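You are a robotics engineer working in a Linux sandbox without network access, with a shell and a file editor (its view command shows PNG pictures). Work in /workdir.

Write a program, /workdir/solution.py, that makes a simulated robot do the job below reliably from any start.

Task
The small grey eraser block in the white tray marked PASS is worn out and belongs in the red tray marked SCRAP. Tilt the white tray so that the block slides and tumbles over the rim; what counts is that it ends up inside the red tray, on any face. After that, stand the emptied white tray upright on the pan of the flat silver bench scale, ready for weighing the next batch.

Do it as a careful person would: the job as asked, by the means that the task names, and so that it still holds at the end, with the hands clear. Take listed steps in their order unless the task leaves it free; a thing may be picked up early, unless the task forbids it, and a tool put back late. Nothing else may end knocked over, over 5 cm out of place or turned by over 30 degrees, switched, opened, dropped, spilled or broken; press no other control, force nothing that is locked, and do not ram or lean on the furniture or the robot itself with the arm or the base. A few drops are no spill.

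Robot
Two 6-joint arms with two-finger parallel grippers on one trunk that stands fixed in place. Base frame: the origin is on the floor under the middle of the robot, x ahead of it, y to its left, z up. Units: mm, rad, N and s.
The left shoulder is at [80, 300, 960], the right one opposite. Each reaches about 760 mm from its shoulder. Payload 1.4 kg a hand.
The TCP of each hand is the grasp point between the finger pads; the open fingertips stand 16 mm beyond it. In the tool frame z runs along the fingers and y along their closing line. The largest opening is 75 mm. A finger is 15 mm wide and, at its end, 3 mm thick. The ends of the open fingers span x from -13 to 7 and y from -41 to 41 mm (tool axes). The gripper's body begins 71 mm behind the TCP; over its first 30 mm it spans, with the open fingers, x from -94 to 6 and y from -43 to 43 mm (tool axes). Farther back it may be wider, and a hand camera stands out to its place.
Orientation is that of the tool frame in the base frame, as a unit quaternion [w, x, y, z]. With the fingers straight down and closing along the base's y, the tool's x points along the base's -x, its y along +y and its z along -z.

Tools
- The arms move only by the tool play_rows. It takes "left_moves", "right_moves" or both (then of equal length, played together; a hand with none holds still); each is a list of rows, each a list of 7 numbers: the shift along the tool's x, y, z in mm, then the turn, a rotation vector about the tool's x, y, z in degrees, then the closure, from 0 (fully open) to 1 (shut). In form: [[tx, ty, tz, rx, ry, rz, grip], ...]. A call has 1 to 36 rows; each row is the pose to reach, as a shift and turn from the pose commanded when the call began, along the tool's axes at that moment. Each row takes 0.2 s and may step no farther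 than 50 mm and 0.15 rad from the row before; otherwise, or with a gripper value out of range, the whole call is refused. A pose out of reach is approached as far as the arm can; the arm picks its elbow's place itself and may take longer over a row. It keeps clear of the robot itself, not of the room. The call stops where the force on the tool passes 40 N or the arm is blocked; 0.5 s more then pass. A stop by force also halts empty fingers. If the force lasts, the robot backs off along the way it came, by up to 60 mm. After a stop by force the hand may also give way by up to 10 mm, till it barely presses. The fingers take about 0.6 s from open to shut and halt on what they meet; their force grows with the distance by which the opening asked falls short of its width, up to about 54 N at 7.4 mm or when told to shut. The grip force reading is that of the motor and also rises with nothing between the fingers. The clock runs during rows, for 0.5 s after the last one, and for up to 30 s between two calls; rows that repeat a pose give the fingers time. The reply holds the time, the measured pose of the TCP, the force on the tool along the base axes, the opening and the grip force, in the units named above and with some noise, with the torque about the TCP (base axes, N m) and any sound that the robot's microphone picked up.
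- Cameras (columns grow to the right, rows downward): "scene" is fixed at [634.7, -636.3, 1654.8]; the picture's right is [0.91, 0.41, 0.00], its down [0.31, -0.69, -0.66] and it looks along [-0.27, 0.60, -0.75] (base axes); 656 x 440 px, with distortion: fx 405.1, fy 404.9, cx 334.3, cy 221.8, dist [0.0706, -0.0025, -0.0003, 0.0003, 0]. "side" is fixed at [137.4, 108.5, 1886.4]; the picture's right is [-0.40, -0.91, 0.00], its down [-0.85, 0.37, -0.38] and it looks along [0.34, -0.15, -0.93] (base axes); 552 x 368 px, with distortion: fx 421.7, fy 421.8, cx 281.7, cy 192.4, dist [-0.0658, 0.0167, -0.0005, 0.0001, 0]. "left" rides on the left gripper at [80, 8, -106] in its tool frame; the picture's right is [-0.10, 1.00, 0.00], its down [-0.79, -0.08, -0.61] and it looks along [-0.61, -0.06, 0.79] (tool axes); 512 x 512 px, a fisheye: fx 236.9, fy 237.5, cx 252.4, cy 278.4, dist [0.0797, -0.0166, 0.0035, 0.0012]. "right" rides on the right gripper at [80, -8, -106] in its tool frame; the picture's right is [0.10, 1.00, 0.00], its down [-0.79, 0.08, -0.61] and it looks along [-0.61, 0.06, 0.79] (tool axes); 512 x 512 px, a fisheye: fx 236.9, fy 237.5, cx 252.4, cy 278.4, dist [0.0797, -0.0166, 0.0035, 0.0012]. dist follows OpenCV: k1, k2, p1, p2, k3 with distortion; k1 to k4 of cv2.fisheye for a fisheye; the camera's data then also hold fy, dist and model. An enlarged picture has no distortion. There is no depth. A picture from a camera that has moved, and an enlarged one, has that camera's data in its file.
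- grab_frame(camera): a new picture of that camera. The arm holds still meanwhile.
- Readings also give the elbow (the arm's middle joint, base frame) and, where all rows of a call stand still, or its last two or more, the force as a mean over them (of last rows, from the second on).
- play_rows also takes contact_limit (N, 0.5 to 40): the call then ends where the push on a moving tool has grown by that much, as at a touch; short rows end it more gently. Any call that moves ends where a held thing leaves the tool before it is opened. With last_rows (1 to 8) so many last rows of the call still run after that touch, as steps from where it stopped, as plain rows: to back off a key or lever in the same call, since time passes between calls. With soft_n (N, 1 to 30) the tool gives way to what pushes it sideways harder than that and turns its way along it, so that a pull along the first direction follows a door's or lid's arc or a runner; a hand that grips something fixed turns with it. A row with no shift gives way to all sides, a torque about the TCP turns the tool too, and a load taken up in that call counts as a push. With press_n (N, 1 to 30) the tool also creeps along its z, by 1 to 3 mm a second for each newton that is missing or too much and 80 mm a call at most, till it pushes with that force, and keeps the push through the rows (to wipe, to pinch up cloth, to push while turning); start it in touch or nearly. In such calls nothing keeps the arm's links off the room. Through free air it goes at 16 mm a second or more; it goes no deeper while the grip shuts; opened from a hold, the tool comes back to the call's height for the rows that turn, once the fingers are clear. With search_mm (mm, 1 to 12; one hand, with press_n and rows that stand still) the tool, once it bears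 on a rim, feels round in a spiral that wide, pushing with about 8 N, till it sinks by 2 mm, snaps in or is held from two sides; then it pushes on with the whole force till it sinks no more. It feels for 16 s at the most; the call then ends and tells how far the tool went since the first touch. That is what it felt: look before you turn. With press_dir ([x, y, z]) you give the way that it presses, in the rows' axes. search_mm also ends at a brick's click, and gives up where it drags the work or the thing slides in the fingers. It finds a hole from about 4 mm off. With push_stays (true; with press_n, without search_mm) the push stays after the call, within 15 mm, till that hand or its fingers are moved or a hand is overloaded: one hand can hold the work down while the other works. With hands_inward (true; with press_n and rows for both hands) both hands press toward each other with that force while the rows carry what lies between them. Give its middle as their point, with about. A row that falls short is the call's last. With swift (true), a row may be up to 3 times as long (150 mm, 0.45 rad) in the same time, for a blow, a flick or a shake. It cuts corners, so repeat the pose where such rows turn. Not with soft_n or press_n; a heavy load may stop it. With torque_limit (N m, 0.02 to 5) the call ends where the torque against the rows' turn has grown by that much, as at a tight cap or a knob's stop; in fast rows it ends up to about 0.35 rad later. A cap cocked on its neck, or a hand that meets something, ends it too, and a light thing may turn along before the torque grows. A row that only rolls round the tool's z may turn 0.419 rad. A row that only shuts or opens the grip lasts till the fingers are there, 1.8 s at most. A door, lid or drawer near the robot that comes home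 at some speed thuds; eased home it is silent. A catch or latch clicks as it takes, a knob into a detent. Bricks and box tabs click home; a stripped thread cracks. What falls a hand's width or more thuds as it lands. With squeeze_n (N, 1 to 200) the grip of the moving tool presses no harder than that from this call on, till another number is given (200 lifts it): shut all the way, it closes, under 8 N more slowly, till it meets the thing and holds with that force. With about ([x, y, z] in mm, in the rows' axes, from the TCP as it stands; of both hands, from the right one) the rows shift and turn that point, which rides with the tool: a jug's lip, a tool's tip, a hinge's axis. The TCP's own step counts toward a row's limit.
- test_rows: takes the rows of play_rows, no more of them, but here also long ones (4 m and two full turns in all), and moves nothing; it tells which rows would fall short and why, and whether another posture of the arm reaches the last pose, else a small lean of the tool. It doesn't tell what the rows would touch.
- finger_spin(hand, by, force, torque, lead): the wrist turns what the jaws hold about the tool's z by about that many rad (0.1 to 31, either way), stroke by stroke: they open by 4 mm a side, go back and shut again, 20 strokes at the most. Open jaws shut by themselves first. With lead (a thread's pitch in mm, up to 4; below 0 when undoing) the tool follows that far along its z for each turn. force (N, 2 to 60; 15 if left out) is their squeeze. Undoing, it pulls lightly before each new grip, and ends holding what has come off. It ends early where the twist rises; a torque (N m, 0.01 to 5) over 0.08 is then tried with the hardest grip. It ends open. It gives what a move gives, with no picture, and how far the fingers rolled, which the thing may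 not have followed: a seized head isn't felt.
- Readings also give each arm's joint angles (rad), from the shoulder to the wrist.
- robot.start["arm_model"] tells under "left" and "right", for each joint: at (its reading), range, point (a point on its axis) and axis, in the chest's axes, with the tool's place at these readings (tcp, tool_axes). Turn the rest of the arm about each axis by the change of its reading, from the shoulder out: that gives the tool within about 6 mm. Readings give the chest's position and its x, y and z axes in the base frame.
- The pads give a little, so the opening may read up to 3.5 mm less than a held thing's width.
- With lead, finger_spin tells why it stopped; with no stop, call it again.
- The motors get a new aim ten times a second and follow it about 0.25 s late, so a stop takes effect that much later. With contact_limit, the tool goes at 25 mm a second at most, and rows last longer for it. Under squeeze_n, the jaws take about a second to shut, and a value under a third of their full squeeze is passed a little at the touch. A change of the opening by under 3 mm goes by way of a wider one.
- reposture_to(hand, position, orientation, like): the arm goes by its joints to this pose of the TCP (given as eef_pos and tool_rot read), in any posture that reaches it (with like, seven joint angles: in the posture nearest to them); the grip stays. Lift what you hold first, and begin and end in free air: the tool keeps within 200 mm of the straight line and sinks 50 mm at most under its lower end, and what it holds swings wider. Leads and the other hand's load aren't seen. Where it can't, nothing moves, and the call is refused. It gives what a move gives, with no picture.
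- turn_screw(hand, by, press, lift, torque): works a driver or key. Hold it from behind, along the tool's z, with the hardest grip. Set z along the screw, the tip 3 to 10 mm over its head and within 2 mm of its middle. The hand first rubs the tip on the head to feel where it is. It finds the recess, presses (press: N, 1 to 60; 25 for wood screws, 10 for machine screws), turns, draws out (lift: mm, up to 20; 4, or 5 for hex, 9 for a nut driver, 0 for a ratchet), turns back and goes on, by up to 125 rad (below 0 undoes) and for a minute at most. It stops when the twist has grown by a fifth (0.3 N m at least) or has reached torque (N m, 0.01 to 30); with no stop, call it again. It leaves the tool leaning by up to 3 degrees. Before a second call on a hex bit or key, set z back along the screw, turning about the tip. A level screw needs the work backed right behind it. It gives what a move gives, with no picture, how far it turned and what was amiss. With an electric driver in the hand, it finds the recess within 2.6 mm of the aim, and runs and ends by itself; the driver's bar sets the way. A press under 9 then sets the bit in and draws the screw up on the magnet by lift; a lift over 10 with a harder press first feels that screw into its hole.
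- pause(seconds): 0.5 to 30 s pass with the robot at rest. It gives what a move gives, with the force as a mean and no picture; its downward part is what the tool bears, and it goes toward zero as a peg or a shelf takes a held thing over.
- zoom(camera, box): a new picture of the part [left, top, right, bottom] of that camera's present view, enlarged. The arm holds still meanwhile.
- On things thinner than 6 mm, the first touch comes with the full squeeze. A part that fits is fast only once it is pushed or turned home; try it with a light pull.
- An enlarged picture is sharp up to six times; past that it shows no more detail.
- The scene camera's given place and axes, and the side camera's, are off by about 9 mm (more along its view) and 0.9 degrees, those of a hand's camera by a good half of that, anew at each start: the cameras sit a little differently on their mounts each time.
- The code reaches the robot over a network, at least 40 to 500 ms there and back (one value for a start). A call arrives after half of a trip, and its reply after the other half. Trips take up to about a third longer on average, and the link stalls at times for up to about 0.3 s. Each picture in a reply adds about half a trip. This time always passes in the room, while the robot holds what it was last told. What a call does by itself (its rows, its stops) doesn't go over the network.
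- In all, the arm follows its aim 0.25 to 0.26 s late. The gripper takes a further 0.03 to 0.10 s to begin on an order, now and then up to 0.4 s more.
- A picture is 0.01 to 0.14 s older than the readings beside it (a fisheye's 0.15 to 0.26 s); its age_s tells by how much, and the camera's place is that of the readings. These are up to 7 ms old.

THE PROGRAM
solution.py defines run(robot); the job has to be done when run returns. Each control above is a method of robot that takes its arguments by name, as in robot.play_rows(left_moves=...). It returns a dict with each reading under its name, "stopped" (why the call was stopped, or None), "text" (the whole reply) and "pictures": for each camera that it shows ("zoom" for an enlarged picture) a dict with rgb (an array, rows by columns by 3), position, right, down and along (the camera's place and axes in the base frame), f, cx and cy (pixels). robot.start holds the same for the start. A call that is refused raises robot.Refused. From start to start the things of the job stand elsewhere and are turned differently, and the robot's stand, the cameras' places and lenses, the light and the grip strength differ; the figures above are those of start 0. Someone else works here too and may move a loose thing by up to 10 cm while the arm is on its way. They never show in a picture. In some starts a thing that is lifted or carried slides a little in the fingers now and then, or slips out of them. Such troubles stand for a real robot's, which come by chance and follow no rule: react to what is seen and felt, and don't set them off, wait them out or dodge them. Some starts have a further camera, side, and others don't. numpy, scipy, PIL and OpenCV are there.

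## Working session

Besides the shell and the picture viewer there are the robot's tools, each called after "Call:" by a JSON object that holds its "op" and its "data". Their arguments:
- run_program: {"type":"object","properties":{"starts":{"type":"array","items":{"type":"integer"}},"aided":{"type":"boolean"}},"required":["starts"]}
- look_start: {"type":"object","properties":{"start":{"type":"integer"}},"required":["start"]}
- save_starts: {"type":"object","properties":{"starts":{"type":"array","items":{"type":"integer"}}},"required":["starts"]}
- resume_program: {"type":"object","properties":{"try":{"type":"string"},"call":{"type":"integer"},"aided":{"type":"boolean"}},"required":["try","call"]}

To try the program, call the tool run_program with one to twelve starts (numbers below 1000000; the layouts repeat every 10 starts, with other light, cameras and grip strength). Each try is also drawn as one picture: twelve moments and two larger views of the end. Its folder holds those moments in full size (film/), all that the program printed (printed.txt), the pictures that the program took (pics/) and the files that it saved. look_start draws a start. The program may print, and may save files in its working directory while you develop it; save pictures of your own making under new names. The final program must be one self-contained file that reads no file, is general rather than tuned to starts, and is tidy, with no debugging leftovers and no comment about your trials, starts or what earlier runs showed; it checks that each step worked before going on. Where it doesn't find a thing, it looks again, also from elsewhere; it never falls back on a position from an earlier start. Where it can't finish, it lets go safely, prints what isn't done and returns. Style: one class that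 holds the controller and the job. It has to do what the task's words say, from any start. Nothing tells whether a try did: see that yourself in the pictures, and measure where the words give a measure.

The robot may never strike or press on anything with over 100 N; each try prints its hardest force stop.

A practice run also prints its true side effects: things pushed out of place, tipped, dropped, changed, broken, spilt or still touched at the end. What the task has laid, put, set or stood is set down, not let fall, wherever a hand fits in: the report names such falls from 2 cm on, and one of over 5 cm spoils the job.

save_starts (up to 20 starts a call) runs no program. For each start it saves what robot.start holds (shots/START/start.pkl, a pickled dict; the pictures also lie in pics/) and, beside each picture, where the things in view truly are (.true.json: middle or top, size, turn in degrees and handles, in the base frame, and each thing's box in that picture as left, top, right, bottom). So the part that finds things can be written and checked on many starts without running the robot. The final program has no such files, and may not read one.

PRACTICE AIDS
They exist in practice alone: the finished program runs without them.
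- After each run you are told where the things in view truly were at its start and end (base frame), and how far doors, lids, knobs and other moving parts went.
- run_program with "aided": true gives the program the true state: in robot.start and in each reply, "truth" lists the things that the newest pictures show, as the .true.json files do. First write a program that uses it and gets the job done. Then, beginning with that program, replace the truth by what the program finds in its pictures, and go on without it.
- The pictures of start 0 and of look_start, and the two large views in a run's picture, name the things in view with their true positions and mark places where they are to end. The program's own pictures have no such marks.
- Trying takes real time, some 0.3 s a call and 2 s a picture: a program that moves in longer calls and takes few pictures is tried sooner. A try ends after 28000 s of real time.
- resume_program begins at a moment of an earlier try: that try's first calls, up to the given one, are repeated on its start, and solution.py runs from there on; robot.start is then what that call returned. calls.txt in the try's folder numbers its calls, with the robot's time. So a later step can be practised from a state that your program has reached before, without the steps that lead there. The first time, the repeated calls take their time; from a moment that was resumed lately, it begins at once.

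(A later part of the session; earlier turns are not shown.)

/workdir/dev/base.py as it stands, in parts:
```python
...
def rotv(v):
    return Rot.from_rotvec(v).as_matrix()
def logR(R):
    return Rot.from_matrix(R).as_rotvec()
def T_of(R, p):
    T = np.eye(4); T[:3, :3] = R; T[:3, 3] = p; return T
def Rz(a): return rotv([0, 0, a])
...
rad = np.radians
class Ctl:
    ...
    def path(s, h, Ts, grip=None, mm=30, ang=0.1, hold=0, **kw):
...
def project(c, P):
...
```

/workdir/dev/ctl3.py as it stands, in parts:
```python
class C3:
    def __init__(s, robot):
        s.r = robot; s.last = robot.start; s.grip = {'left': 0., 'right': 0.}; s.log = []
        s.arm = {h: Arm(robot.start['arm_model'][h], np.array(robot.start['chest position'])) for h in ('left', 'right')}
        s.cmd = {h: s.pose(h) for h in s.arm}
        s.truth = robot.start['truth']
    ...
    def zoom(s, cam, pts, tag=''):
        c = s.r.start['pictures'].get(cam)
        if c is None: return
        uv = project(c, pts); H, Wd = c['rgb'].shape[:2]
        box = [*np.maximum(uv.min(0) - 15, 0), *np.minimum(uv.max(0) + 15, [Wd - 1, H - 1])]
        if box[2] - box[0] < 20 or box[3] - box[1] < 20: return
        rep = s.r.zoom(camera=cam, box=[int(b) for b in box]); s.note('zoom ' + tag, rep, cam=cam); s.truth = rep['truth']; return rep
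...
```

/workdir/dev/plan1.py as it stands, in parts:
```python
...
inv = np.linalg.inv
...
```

```bash
cd /workdir; sed -n '12,26p' runs/006_start0/printed.txt | cut -c1-200; cat > dev/pics.py <<'EOF'
import pickle, sys, numpy as np, cv2
def load(run):
    L = pickle.load(open(f'/workdir/runs/{run}/log.pkl', 'rb')); out = []
    for e in L:
        tag, rep = e[0], e[1]; extra = e[2] if len(e) > 2 else {}
        for cam, p in rep['pictures'].items():
            out.append(dict(tag=tag, cam=extra.get('cam', cam), zoom=cam == 'zoom', pic=p, truth=rep.get('truth'), **{k: v for k, v in extra.items() if k != 'cam'}))
    return out
def sheet(ims, out, cols=4, w=400, labels=None):
    ims = [cv2.resize(im, None, fx=min(w / im.shape[1], w / im.shape[0]), fy=min(w / im.shape[1], w / im.shape[0]), interpolation=cv2.INTER_AREA) for im in ims]
    h = max(i.shape[0] for i in ims); rows = (len(ims) + cols - 1) // cols
    S = np.zeros((h * rows, w * min(cols, len(ims)), 3), np.uint8)
    for i, im in enumerate(ims):
        if im.ndim == 2: im = np.dstack([im] * 3)
        y, x = h * (i // cols), w * (i % cols); S[y:y + im.shape[0], x:x + im.shape[1]] = im
        if labels: cv2.putText(S, labels[i], (x + 3, y + 13), 0, 0.45, (0, 255, 255), 1)
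    cv2.imwrite(out, S[..., ::-1])
EOF
python3 -c "
import sys; sys.path.insert(0,'dev')
from pics import *
P=[p for r in ('006_start0','006_start16','005_start7') for p in load(r) if 'tilt98' in p['tag']]
sheet([p['pic']['rgb'] for p in P],'/tmp/a.png',4,400,[p['cam'] for p in P])"
```

```text
       [('deck ', [498.0, 50.0, 935.0], -87.0, 1), ('parts', [542.0, -292.0, 917.0], -110.0, 0), ('parts', [497.0, 50.0, 931.0], -87.0, 1)]
[(0, 94, 0, 29), (10, 90, 0, 18), (20, 86, -4, 11), (30, 98, -12, 8), (40, 114, -16, 4), (55, 130, -20, 8), (70, 142, -16, 11), (85, 130, -4, 11), (98, 114, 0, 11), (106, 114, 0, 13), (114, 114, 0, 14
watch left t 19.4 at [419.2, 152.7, 1100.7] lag [-0.8  2.7  0.7] [ 0.3 -0.7  0.7 -0.5  0.3 -0.5] F [-0.4, -0.3, -0.3] gap 75.0 0.1
tilt right t 23.4 at [475.4, -44.6, 1023.2] lag [ 3.   2.1 -0.7] [-0.2 -0.   0.3 -1.2  0.4  0.4] F [1.7, 0.1, -0.9] gap 2.4 53.8
       [('deck ', [490.0, 29.0, 969.0], -86.0, 41), ('parts', [542.0, -292.0, 917.0], -110.0, 0), ('parts', [518.0, 10.0, 993.0], -72.0, 41)]
tilt right t 29.3 at [508.6, -346.2, 1080.3] lag [ 2.5  3.  -8.8] [ 0.1  0.9 -0.3  0.4  1.6 -0.1] F [8.7, 5.2, 1.2] gap 2.4 53.7
       [('deck ', [544.0, -325.0, 981.0], 26.0, 90), ('parts', [550.0, -297.0, 917.0], -114.0, 0), ('parts', [562.0, -320.0, 1018.0], 26.0, 90)]
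pour right t 33.8 at [488.3, -307.6, 1064.1] lag [ 1.3 -1.4 -3.9] [-0.2  0.2 -0.3  0.3  1.3  0.1] F [2.1, 2.1, 0.0] gap 2.4 54.4
       [('deck ', [564.0, -263.0, 926.0], 123.0, 90), ('parts', [557.0, -298.0, 917.0], -115.0, 0), ('parts', [557.0, -303.0, 1012.0], 98.0, 115)]
ready left t 37.7 at [340.7, 327.6, 1080.6] lag [ 0.7 -2.4  0.6] [-0.4  0.4 -0.5  0.4 -0.3  0.3] F [2.4, -0.7, 3.6] gap 75.0 0.2
back right t 46.3 at [449.5, 2.1, 945.4] lag [ -2.8  -2.3 -10.6] [ 0.2  1.3 -0.5  1.2 -0.9  0.4] F [10.5, 6.1, 1.0] gap 2.4 53.6
over right t 47.1 at [442.9, 4.1, 951.6] lag [-1.1 -3.9 -9.4] [-0.3  1.1 -0.1  1.   0.   0. ] F [3.5, 1.0, -0.5] gap 2.4 53.8
       [('deck ', [551.0, -221.0, 926.0], 124.0, 90), ('parts', [551.0, -263.0, 917.0], -110.0, 0), ('parts', [501.0, 55.0, 929.0], -87.0, 2)]
set right t 48.4 at [445.7, 9.2, 939.1] lag [ 0.9 -2.5 -0.4] [-0.3  0.7 -1.4  1.7 -0.1 -0. ] F [9.3, 5.1, 3.1] gap 2.4 54.0
       [('deck ', [551.0, -221.0, 926.0], 124.0, 90), ('parts', [551.0, -263.0, 917.0], -110.0, 0), ('parts', [505.0, 60.0, 921.0], -87.0, 2)]
```

View /tmp/a.png

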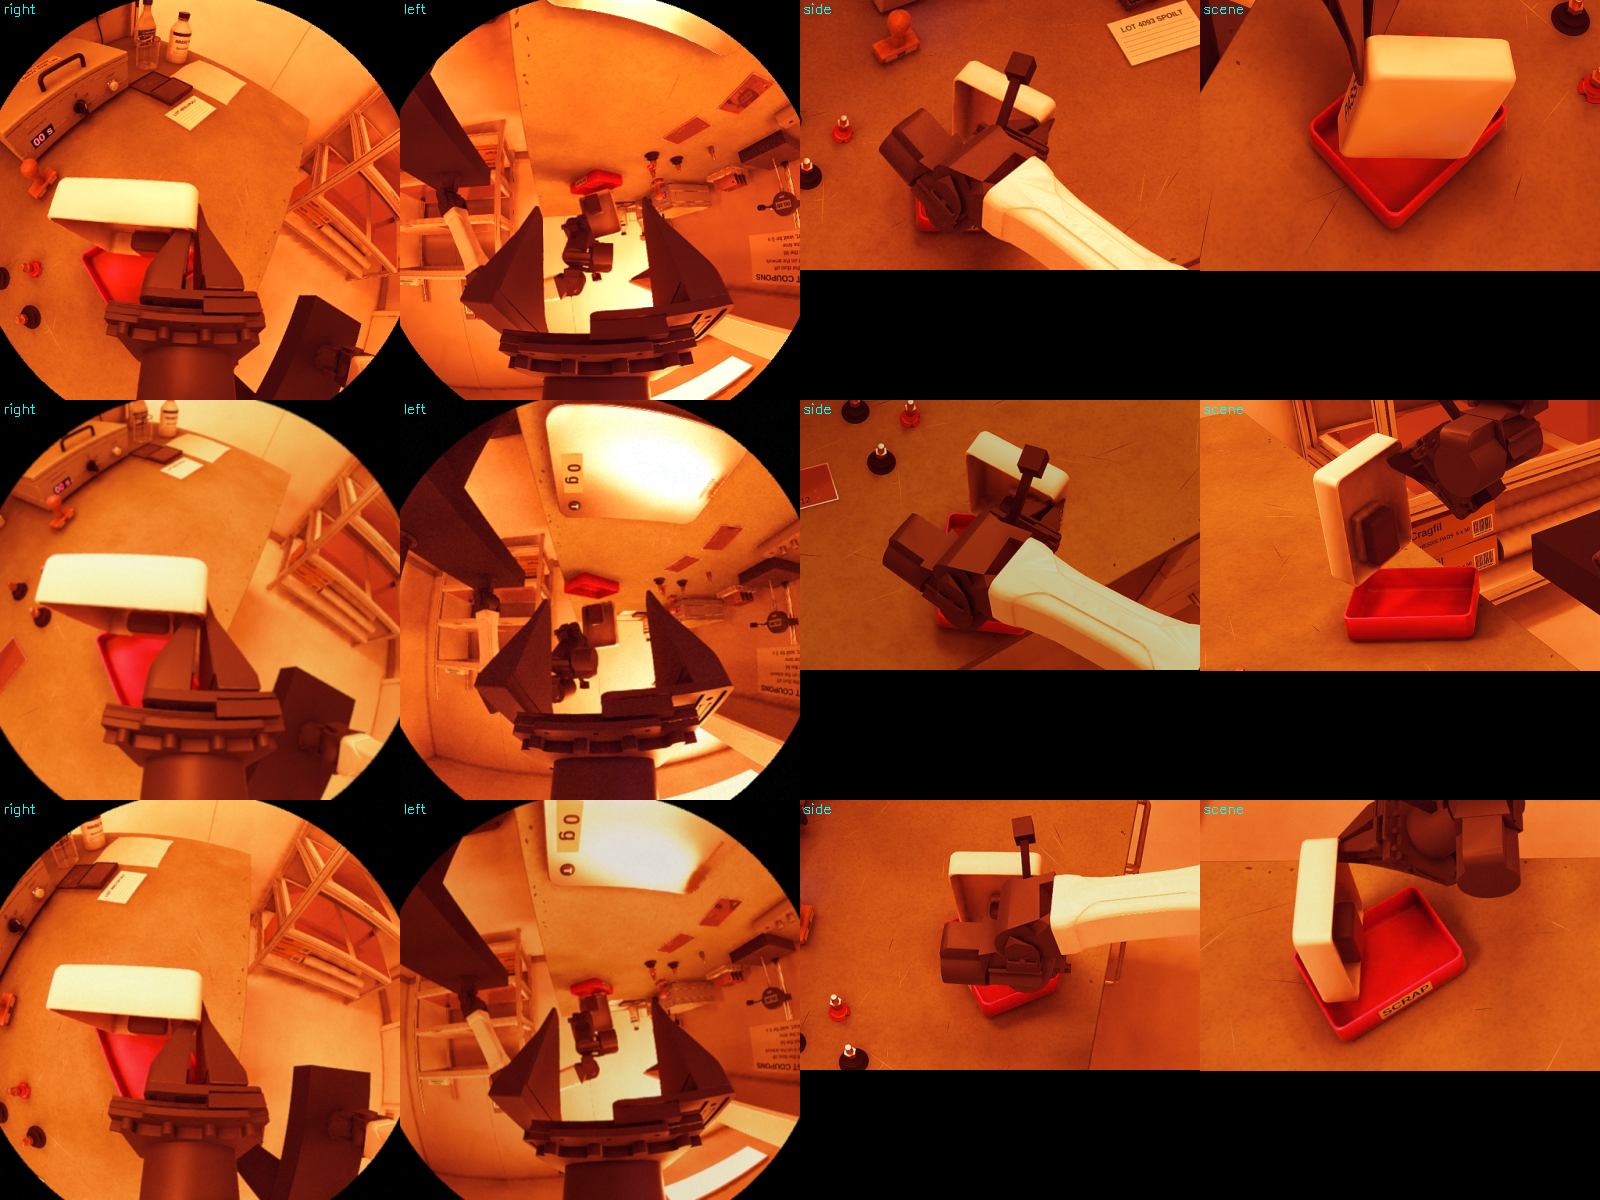

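```bash
cd /workdir; python3 -c "
import sys; sys.path.insert(0,'dev')
from pics import *
ims=[]
for s in (0,7,8,16,17,19):
    im=pickle.load(open(f'shots/{s}/start.pkl','rb'))['pictures']['scene']['rgb'].astype(np.float32)
    R,G,B=im.transpose(2,0,1)
    ims.append(np.clip((R-2*G+B+60)*.75,0,255).astype(np.uint8))
    ims.append(np.clip((np.log(G+.25*R+.5*B+15)-3.5)*105,0,255).astype(np.uint8))
sheet(ims,'/tmp/a.png',4,400)"
```

```text
(no output)
```

View /tmp/a.png

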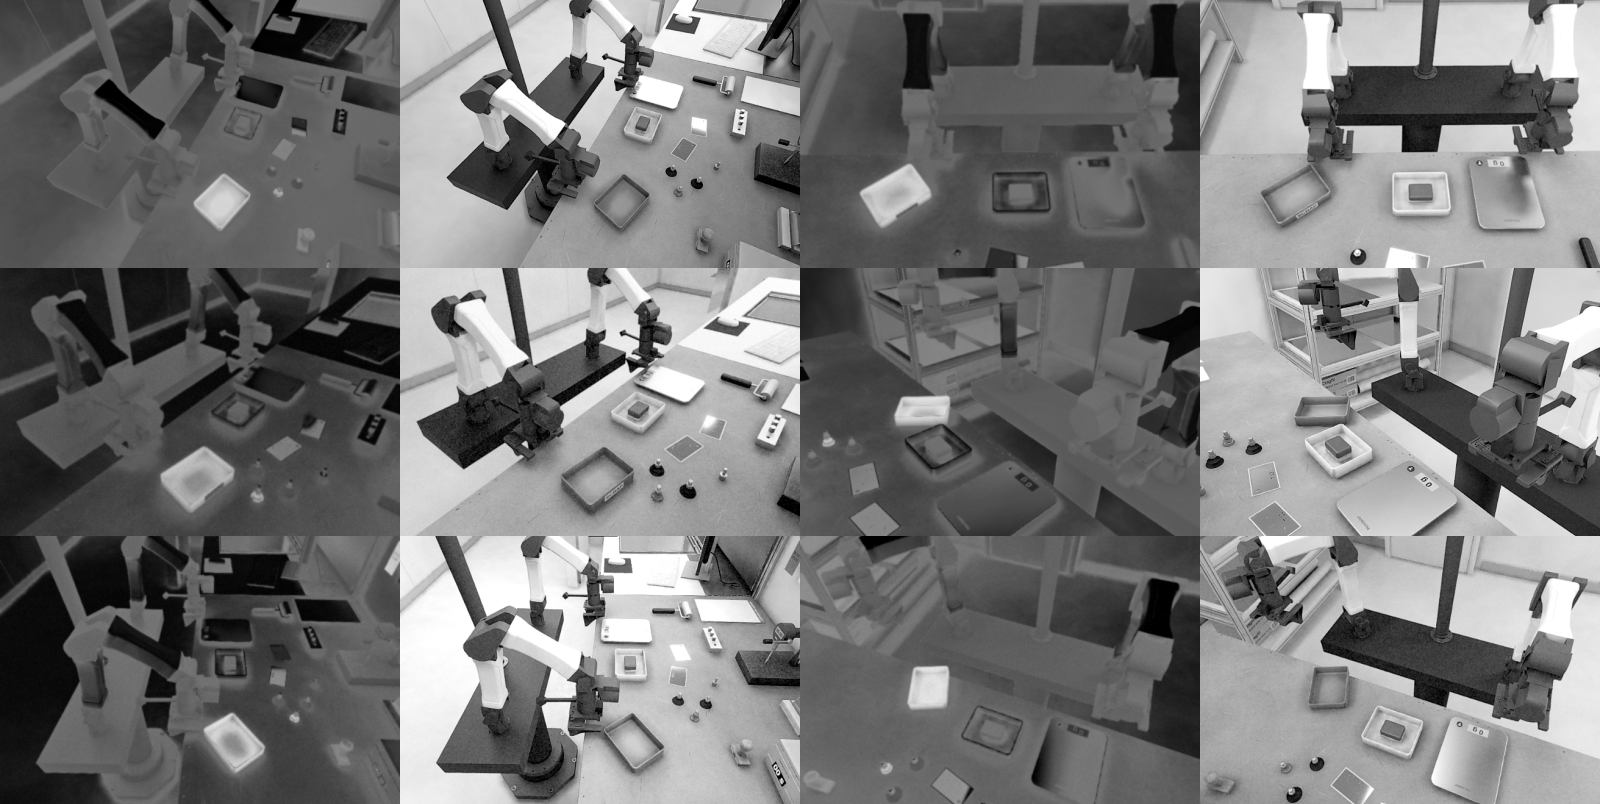

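Call:
{"op": "save_starts", "data": {"starts": [20,22,23,24,25,26,27,28,29,30,32,33,34,35,36,37,38,39,21]}}

```text
shots/20: start.pkl, pics/000_scene.true.json, pics/000_right.true.json, pics/000_left.true.json, pics/000_side.true.json
shots/22: start.pkl, pics/000_scene.true.json, pics/000_right.true.json, pics/000_left.true.json, pics/000_side.true.json
shots/23: start.pkl, pics/000_scene.true.json, pics/000_right.true.json, pics/000_left.true.json, pics/000_side.true.json
shots/24: start.pkl, pics/000_scene.true.json, pics/000_right.true.json, pics/000_left.true.json, pics/000_side.true.json
shots/25: start.pkl, pics/000_scene.true.json, pics/000_right.true.json, pics/000_left.true.json, pics/000_side.true.json
shots/26: start.pkl, pics/000_scene.true.json, pics/000_right.true.json, pics/000_left.true.json, pics/000_side.true.json
shots/27: start.pkl, pics/000_scene.true.json, pics/000_right.true.json, pics/000_left.true.json, pics/000_side.true.json
shots/28: start.pkl, pics/000_scene.true.json, pics/000_right.true.json, pics/000_left.true.json, pics/000_side.true.json
shots/29: start.pkl, pics/000_scene.true.json, pics/000_right.true.json, pics/000_left.true.json, pics/000_side.true.json
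shots/30: start.pkl, pics/000_scene.true.json, pics/000_right.true.json, pics/000_left.true.json, pics/000_side.true.json
shots/32: start.pkl, pics/000_scene.true.json, pics/000_right.true.json, pics/000_left.true.json, pics/000_side.true.json
shots/33: start.pkl, pics/000_scene.true.json, pics/000_right.true.json, pics/000_left.true.json, pics/000_side.true.json
shots/34: start.pkl, pics/000_scene.true.json, pics/000_right.true.json, pics/000_left.true.json, pics/000_side.true.json
shots/35: start.pkl, pics/000_scene.true.json, pics/000_right.true.json, pics/000_left.true.json, pics/000_side.true.json
shots/36: start.pkl, pics/000_scene.true.json, pics/000_right.true.json, pics/000_left.true.json, pics/000_side.true.json
shots/37: start.pkl, pics/000_scene.true.json, pics/000_right.true.json, pics/000_left.true.json, pics/000_side.true.json
shots/38: start.pkl, pics/000_scene.true.json, pics/000_right.true.json, pics/000_left.true.json, pics/000_side.true.json
shots/39: start.pkl, pics/000_scene.true.json, pics/000_right.true.json, pics/000_left.true.json, pics/000_side.true.json
start 21: the simulator could not run this start; take another
```

```bash
cd /workdir && cat > dev/vis.py <<'EOF'
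from collections import namedtuple
from scipy.ndimage import gaussian_filter1d, maximum_filter1d
Shape = namedtuple('Shape', 'half height corner wall taper feature reverse')
WHITE = Shape((75.0, 57.5), 35.0, 11.0, 3.0, 2.0, 'light', 0.3)
RED = Shape((75.0, 57.5), 35.0, 11.0, 0.0, 2.0, 'red', 0.0)
SCALE = Shape((110.0, 85.0), 18.0, 20.0, 0.0, 4.0, 'light', 1.0)
BLOCK = Shape((32.5, 22.5), 34.0, 6.0, 0.0, 0.0, 'light', 1.0)
Z = np.array([0.0, 0.0, 1.0])

def apply(T, P):
    return np.asarray(P) @ T[:3, :3].T + T[:3, 3]
def unit(v):
    return v / (np.linalg.norm(v, axis=-1, keepdims=True) + 1e-9)

def proj(c, P):
    return project(c, P.reshape(-1, 3)).reshape(*P.shape[:-1], 2)

def prepare(pic):
    r, g, b = cv2.split(cv2.GaussianBlur(pic['rgb'].astype(np.float32), (0, 0), 0.7))
    return dict(pic, light=np.log(g + 0.25 * r + 0.5 * b + 15), red=(r - 2 * g + b) / 200)

def sample(view, feature, P):
    uv = proj(view, P).astype(np.float32)
    ahead = (P - view['position']) @ view['along']
    bad = ahead < (0.44 if view.get('model') == 'fisheye' else 0.3) * np.linalg.norm(P - view['position'], axis=-1)
    uv[bad] = -10
    flat = uv.reshape(-1, uv.shape[-2], 2)
    out = cv2.remap(view[feature], flat[..., 0], flat[..., 1], cv2.INTER_LINEAR, borderValue=np.nan)
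    return out.reshape(P.shape[:-1])

def perimeter(shape, step=5.0):
    hx, hy = np.array(shape.half) - shape.corner
    pts, normals = [], []
    for k in range(4):
        a, b = (hx, hy) if k % 2 == 0 else (hy, hx)
        turn = Rz(k * np.pi / 2)
        n = int(2 * b / step)
        for y in (np.arange(n) + 0.5) / n * 2 * b - b:
            pts.append(turn @ [a + shape.corner, y, 0]); normals.append(turn[:, 0])
        n = max(4, int(1.6 * shape.corner / step))
        for t in (np.arange(n) + 0.5) / n * np.pi / 2:
            normals.append(turn @ [np.cos(t), np.sin(t), 0]); pts.append(turn @ [a, b, 0] + shape.corner * normals[-1])
    return np.array(pts), np.array(normals)

def outline(shape, T, eye):
    """points, tangents and across-edge directions (towards the lighter side)"""
    p, n = perimeter(shape)
    t = np.cross(Z, n)
    e = apply(inv(T), eye)
    top, foot = p + shape.height * Z, p - shape.taper * n + 1.0 * Z
    rise = unit(top - foot)
    side = np.sum(np.cross(t, rise) * (e - top), 1) > 0
    above, below = e[2] > shape.height, e[2] < 0
    ups = np.tile(Z, (len(p), 1))
    parts = [(top, t, -n if above else -ups, side != above), (foot, t, -n if below else ups, side != below)]
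    if above and shape.wall:
        parts.append((top - shape.wall * n, t, n, np.ones(len(p), bool)))
    if above and shape.reverse == 1:
        parts.append((top, t, -n, side))
    flip = side != np.roll(side, 1)
    mid_n = unit(n + np.roll(n, 1, 0))
    for f in np.arange(4, shape.height - 2, 4) / shape.height:
        q = foot + f * (top - foot)
        parts.append(((q + np.roll(q, 1, 0)) / 2, rise, -mid_n, flip))
    P, t, bright = (np.vstack([part[i][part[3]] for part in parts]) for i in range(3))
    across = unit(np.cross(P - e, t))
    across *= np.sign(np.sum(across * bright, 1) + 1e-9)[:, None]
    R = T[:3, :3]
    return apply(T, P), t @ R.T, across @ R.T

def hidden(view, P):
    S = view.get('blockers')
    if S is None: return np.zeros(len(P), bool)
    ray = P - view['position']; far = np.linalg.norm(ray, axis=1); ray /= far[:, None]
    c = S[:, :3] - view['position']
    along = ray @ c.T
    miss2 = np.sum(c * c, 1) - along ** 2
    return np.any((miss2 < S[:, 3] ** 2) & (along > 0) & (along < far[:, None] + 0.3 * S[:, 3]), 1)

def edge_table(view, shape, T, reach, K=48):
    P, t, m = outline(shape, T, view['position'])
    keep = ~hidden(view, P) & np.isfinite(sample(view, shape.feature, P[None])[0])
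    P, t, m = P[keep], t[keep], m[keep]
    if len(P) == 0: return P, m, np.zeros((0, 2 * K + 1))
    step = reach / K
    pixel = np.median(np.linalg.norm(P - view['position'], axis=1)) / view['f']
    span = max(1, round(max(0.6, pixel) / step))
    s = np.arange(-K - span, K + span + 1) * step
    Q = P[:, None, None] + np.array([-1.7, 0, 1.7])[:, None, None] * t[:, None, None] + s[:, None] * m[:, None, None]
    F = sample(view, shape.feature, Q).mean(1)
    g = np.nan_to_num(F[:, 2 * span:] - F[:, :-2 * span])
    out = 0
    for sign, w in ((1, 1.0), (-1, shape.reverse)):
        v = np.maximum(sign * g, 0)
        out = out + w * (v >= maximum_filter1d(v, 2 * span + 1, axis=1)) * v * v / (v * v + 0.01)
    return P, m, out

def displaced(T, frame, d):
    return frame @ T_of(rotv(d[3:]), d[:3]) @ inv(frame) @ T

def fit(views, shape, T0, frame, sigma, reach=30.0, tries=120):
    sigma = np.array(sigma, float) * [1, 1, 1, *rad([1, 1, 1])] + 1e-6
    rng = np.random.default_rng(0)
    d = np.zeros(6); K = 48
    for reach, blurs, count in ((reach, (0.16 * reach, 0.09 * reach, 0.05 * reach, 1.0), tries), (9.0, (2.0, 1.3, 0.8), 20), (5.0, (0.8, 0.6), 1)):
        T = displaced(T0, frame, d)
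        P, m, E = (np.concatenate(x) for x in zip(*(edge_table(v, shape, T, reach) for v in views)))
        if len(P) < 12: return T0, 0.0, 0
        origin = frame[:3, 3] + frame[:3, :3] @ d[:3]
        J = np.hstack([m @ frame[:3, :3], np.cross(P - origin, m) @ frame[:3, :3]]) * sigma
        x = rng.standard_normal((count, 6))
        x *= np.minimum(1, 0.45 * reach / (np.sqrt(np.mean((x @ J.T) ** 2, 1)) + 1e-9))[:, None]
        x[0] = 0
        offsets = np.arange(-K, K + 1) * reach / K
        rows = np.arange(len(P))
        for blur in blurs:
            kernel = np.exp(-0.5 * ((offsets[:, None] - offsets) / blur) ** 2)
            mass = E @ kernel
            pull = (E * offsets) @ kernel / (mass + 1e-9)
            trust = mass / (mass + 0.3)
            for _ in range(4):
                at = x @ J.T
                i = np.clip(np.rint(at * K / reach).astype(int) + K, 0, 2 * K)
                w = trust[rows, i] * (np.abs(at) < reach) / (6 * blur ** 2)
                A = np.einsum('sn,ni,nj->sij', w, J, J, optimize=True) + np.eye(6)
                x = np.linalg.solve(A, ((w * pull[rows, i]) @ J - d / sigma)[..., None])[..., 0]
        at = x @ J.T
        i = np.clip(np.rint(at * K / reach).astype(int) + K, 0, 2 * K)
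        support = np.minimum(mass, 1)[rows, i]
        best = np.argmax(support.sum(1) - 0.75 * np.sum((x + d / sigma) ** 2, 1))
        d = d + x[best] * sigma
    return displaced(T0, frame, d), support[best].mean(), len(P)

def hand_spheres(T, gap):
    S = [(-44, 0, -166, 48), (-44, 0, -122, 36), (80, 0, -112, 22)]
    for s in (-1, 1):
        h = gap / 2
        S += [(x, s * (h + y), z, r) for x, y, z, r in ((-1, 2, 10, 7), (-6, 5, -4, 11), (-12, 9, -22, 17), (-14, 12, -46, 22), (-50, 8, -46, 24), (-80, 8, -54, 14))]
        S += [(x, s * 25, -75, 27) for x in (-20, -68)]
    S = np.array(S, float)
    S[:, :3] = apply(T, S[:, :3])
    return S

def draw(view, shape, T, im=None, col=(0, 255, 255), k=2):
    if im is None: im = cv2.resize(view['rgb'], None, fx=k, fy=k, interpolation=cv2.INTER_CUBIC)
    P, t, m = outline(shape, T, view['position'])
    hid = hidden(view, P)
    for (u, v), h in zip(proj(view, P), hid):
        if abs(u) < 5000 and abs(v) < 5000: cv2.circle(im, (int(round((u + .5) * k - .5)), int(round((v + .5) * k - .5))), 1, (0, 0, 255) if h else col, -1)
    return im
EOF
cat > dev/all.py <<'EOF'
import sys; sys.path.insert(0,'/workdir/dev')
for f in ('base','kin','plan1','vis'): exec(open(f'/workdir/dev/{f}.py').read())
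from pics import *
import time, json
np.set_printoptions(precision=1, suppress=True, linewidth=170)
def true_trays(truth):
    tr=[t for t in truth if t['name']=='parts tray']
    return [(T_of(Rz(rad(t['yaw'])),[*t['centre'][:2],t['foot_top_z'][0]]),t) for t in sorted(tr,key=lambda t:t['centre'][1])]
EOF
cat > /tmp/t.py <<'EOF'
exec(open('dev/all.py').read())
ims=[];labs=[]
for run in ('006_start0','006_start16','006_start4'):
  for p in load(run):
    if p['tag'] in ('grab look','grab pre'):
        h=p['cam']; v=prepare(p['pic']); S=hand_spheres(p['read'][h],p['gap'][h]); v['blockers']=np.delete(S,2,0)
        W=true_trays(p['truth'])[-1][0]
        t=time.time(); T,sup,n=fit([v],WHITE,W,p['read'][h],[8,8,8,3,3,3]); t=time.time()-t
        D=inv(p['read'][h])@W@inv(T)@p['read'][h]; Dw=W@inv(T)
        print(run,p['tag'],h,round(sup,2),n,round(t,2),'tcp err',(Dw@p['read'][h])[:3,3]-p['read'][h][:3,3],'rot',np.degrees(logR(Dw[:3,:3])))
        im=draw(v,WHITE,T); uv=proj(v,apply(T,[[0,0,20]]))[0]*2
        x0,y0=int(max(0,uv[0]-200)),int(max(0,uv[1]-170)); ims.append(im[y0:y0+300,x0:x0+400])
sheet(ims,'/tmp/a.png',4,400)
EOF
python3 /tmp/t.py
```

```text
006_start0 grab look right 0.69 208 0.05 tcp err [  4.2 -18.  -13.3] rot [-6.   0.1  2.5]
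006_start0 grab pre right 0.54 196 0.04 tcp err [  4.3 -19.1 -14.4] rot [-5.9  0.5  2.3]
006_start0 grab look left 0.59 218 0.05 tcp err [ 7.   5.9 -9.4] rot [ 1.7  0.3 -1.5]
006_start0 grab pre left 0.56 204 0.04 tcp err [ 8.4  6.8 -9.2] rot [ 1.7  0.  -1. ]
006_start16 grab look right 0.58 220 0.04 tcp err [ 0.8 -0.5  0.3] rot [-0.9  1.6 -1.3]
006_start16 grab pre right 0.44 206 0.04 tcp err [ 1.  -1.8  0.8] rot [-1.1  1.7 -1. ]
006_start16 grab look left 0.51 220 0.05 tcp err [ 10.   13.5 -13.1] rot [5.1 2.  0. ]
006_start16 grab pre left 0.54 197 0.04 tcp err [ 10.7  14.2 -13.9] rot [5.2 2.8 0. ]
006_start4 grab look left 0.61 220 0.04 tcp err [-2.3  2.6 -5.8] rot [1.7 0.5 0.7]
006_start4 grab pre left 0.56 208 0.04 tcp err [-2.5  0.4 -5.2] rot [1.6 0.  1. ]
```

View /tmp/a.png

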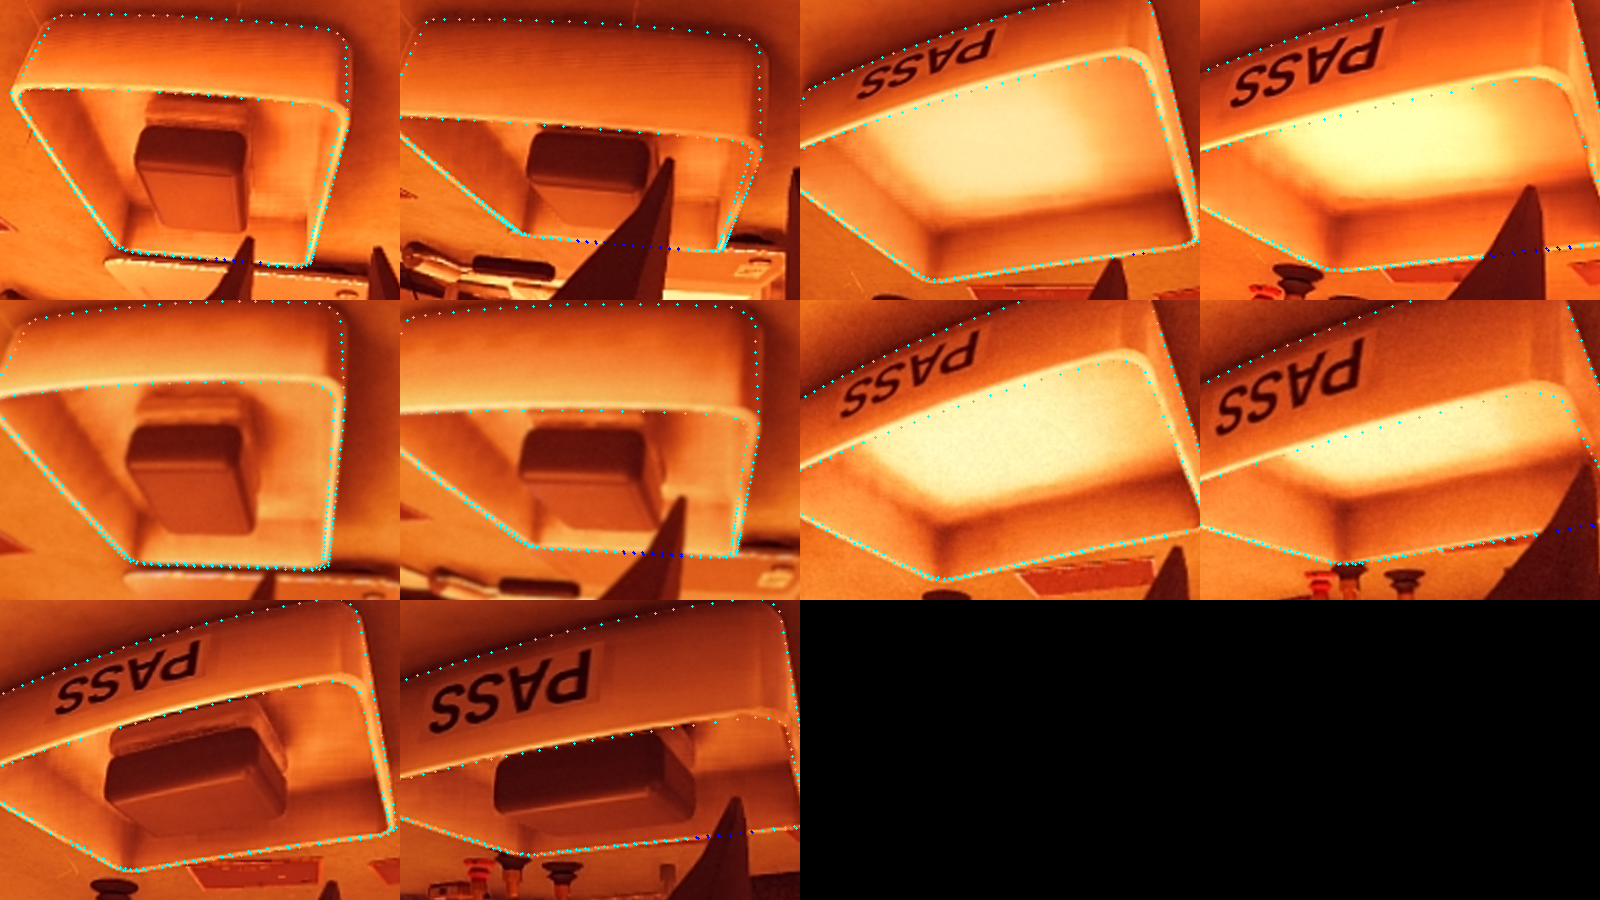

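```bash
cd /workdir && cat > /tmp/t.py <<'EOF'
exec(open('dev/all.py').read())
D=[]
for run in ('006_start0','006_start16','006_start4','005_start7'):
  for p in load(run):
    if p['tag'] in ('grab look','grab pre','grab away'):
        h=p['cam']; v=prepare(p['pic']); S=hand_spheres(p['read'][h],p['gap'][h]); v['blockers']=np.delete(S,2,0)
        W=true_trays(p['truth'])[-1][0]; F=p['read'][h]@T_of(np.eye(3),[-44,0,-166])
        T,sup,n=fit([v],WHITE,W,F,[8,8,8,3,3,3]); D.append((v,T,F))
def sc(sh): return np.mean([fit([v],sh,T,F,[8,8,8,3,3,3],reach=9,tries=10)[1] for v,T,F in D])
sh=WHITE
for it in range(2):
  for name,vals in (('taper',(-1,0,.5,1,2)),('corner',(6,8,9,10,11,12)),('wall',(2,2.5,3,3.5)),('height',(34,35,36,37))):
    r=[sc(sh._replace(**{name:x})) for x in vals]; print(name,vals,np.round(r,3).tolist())
    if name!='height': sh=sh._replace(**{name:vals[int(np.argmax(r))]})
print(sh)
EOF
python3 /tmp/t.py
```

```text
taper (-1, 0, 0.5, 1, 2) [0.537, 0.541, 0.544, 0.55, 0.547]
corner (6, 8, 9, 10, 11, 12) [0.527, 0.537, 0.542, 0.548, 0.55, 0.549]
wall (2, 2.5, 3, 3.5) [0.511, 0.531, 0.55, 0.566]
height (34, 35, 36, 37) [0.595, 0.566, 0.56, 0.563]
taper (-1, 0, 0.5, 1, 2) [0.552, 0.576, 0.564, 0.566, 0.58]
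corner (6, 8, 9, 10, 11, 12) [0.545, 0.562, 0.571, 0.577, 0.58, 0.578]
wall (2, 2.5, 3, 3.5) [0.493, 0.518, 0.547, 0.58]
height (34, 35, 36, 37) [0.595, 0.58, 0.551, 0.542]
Shape(half=(75.0, 57.5), height=35.0, corner=11, wall=3.5, taper=2, feature='light', reverse=0.3)
```

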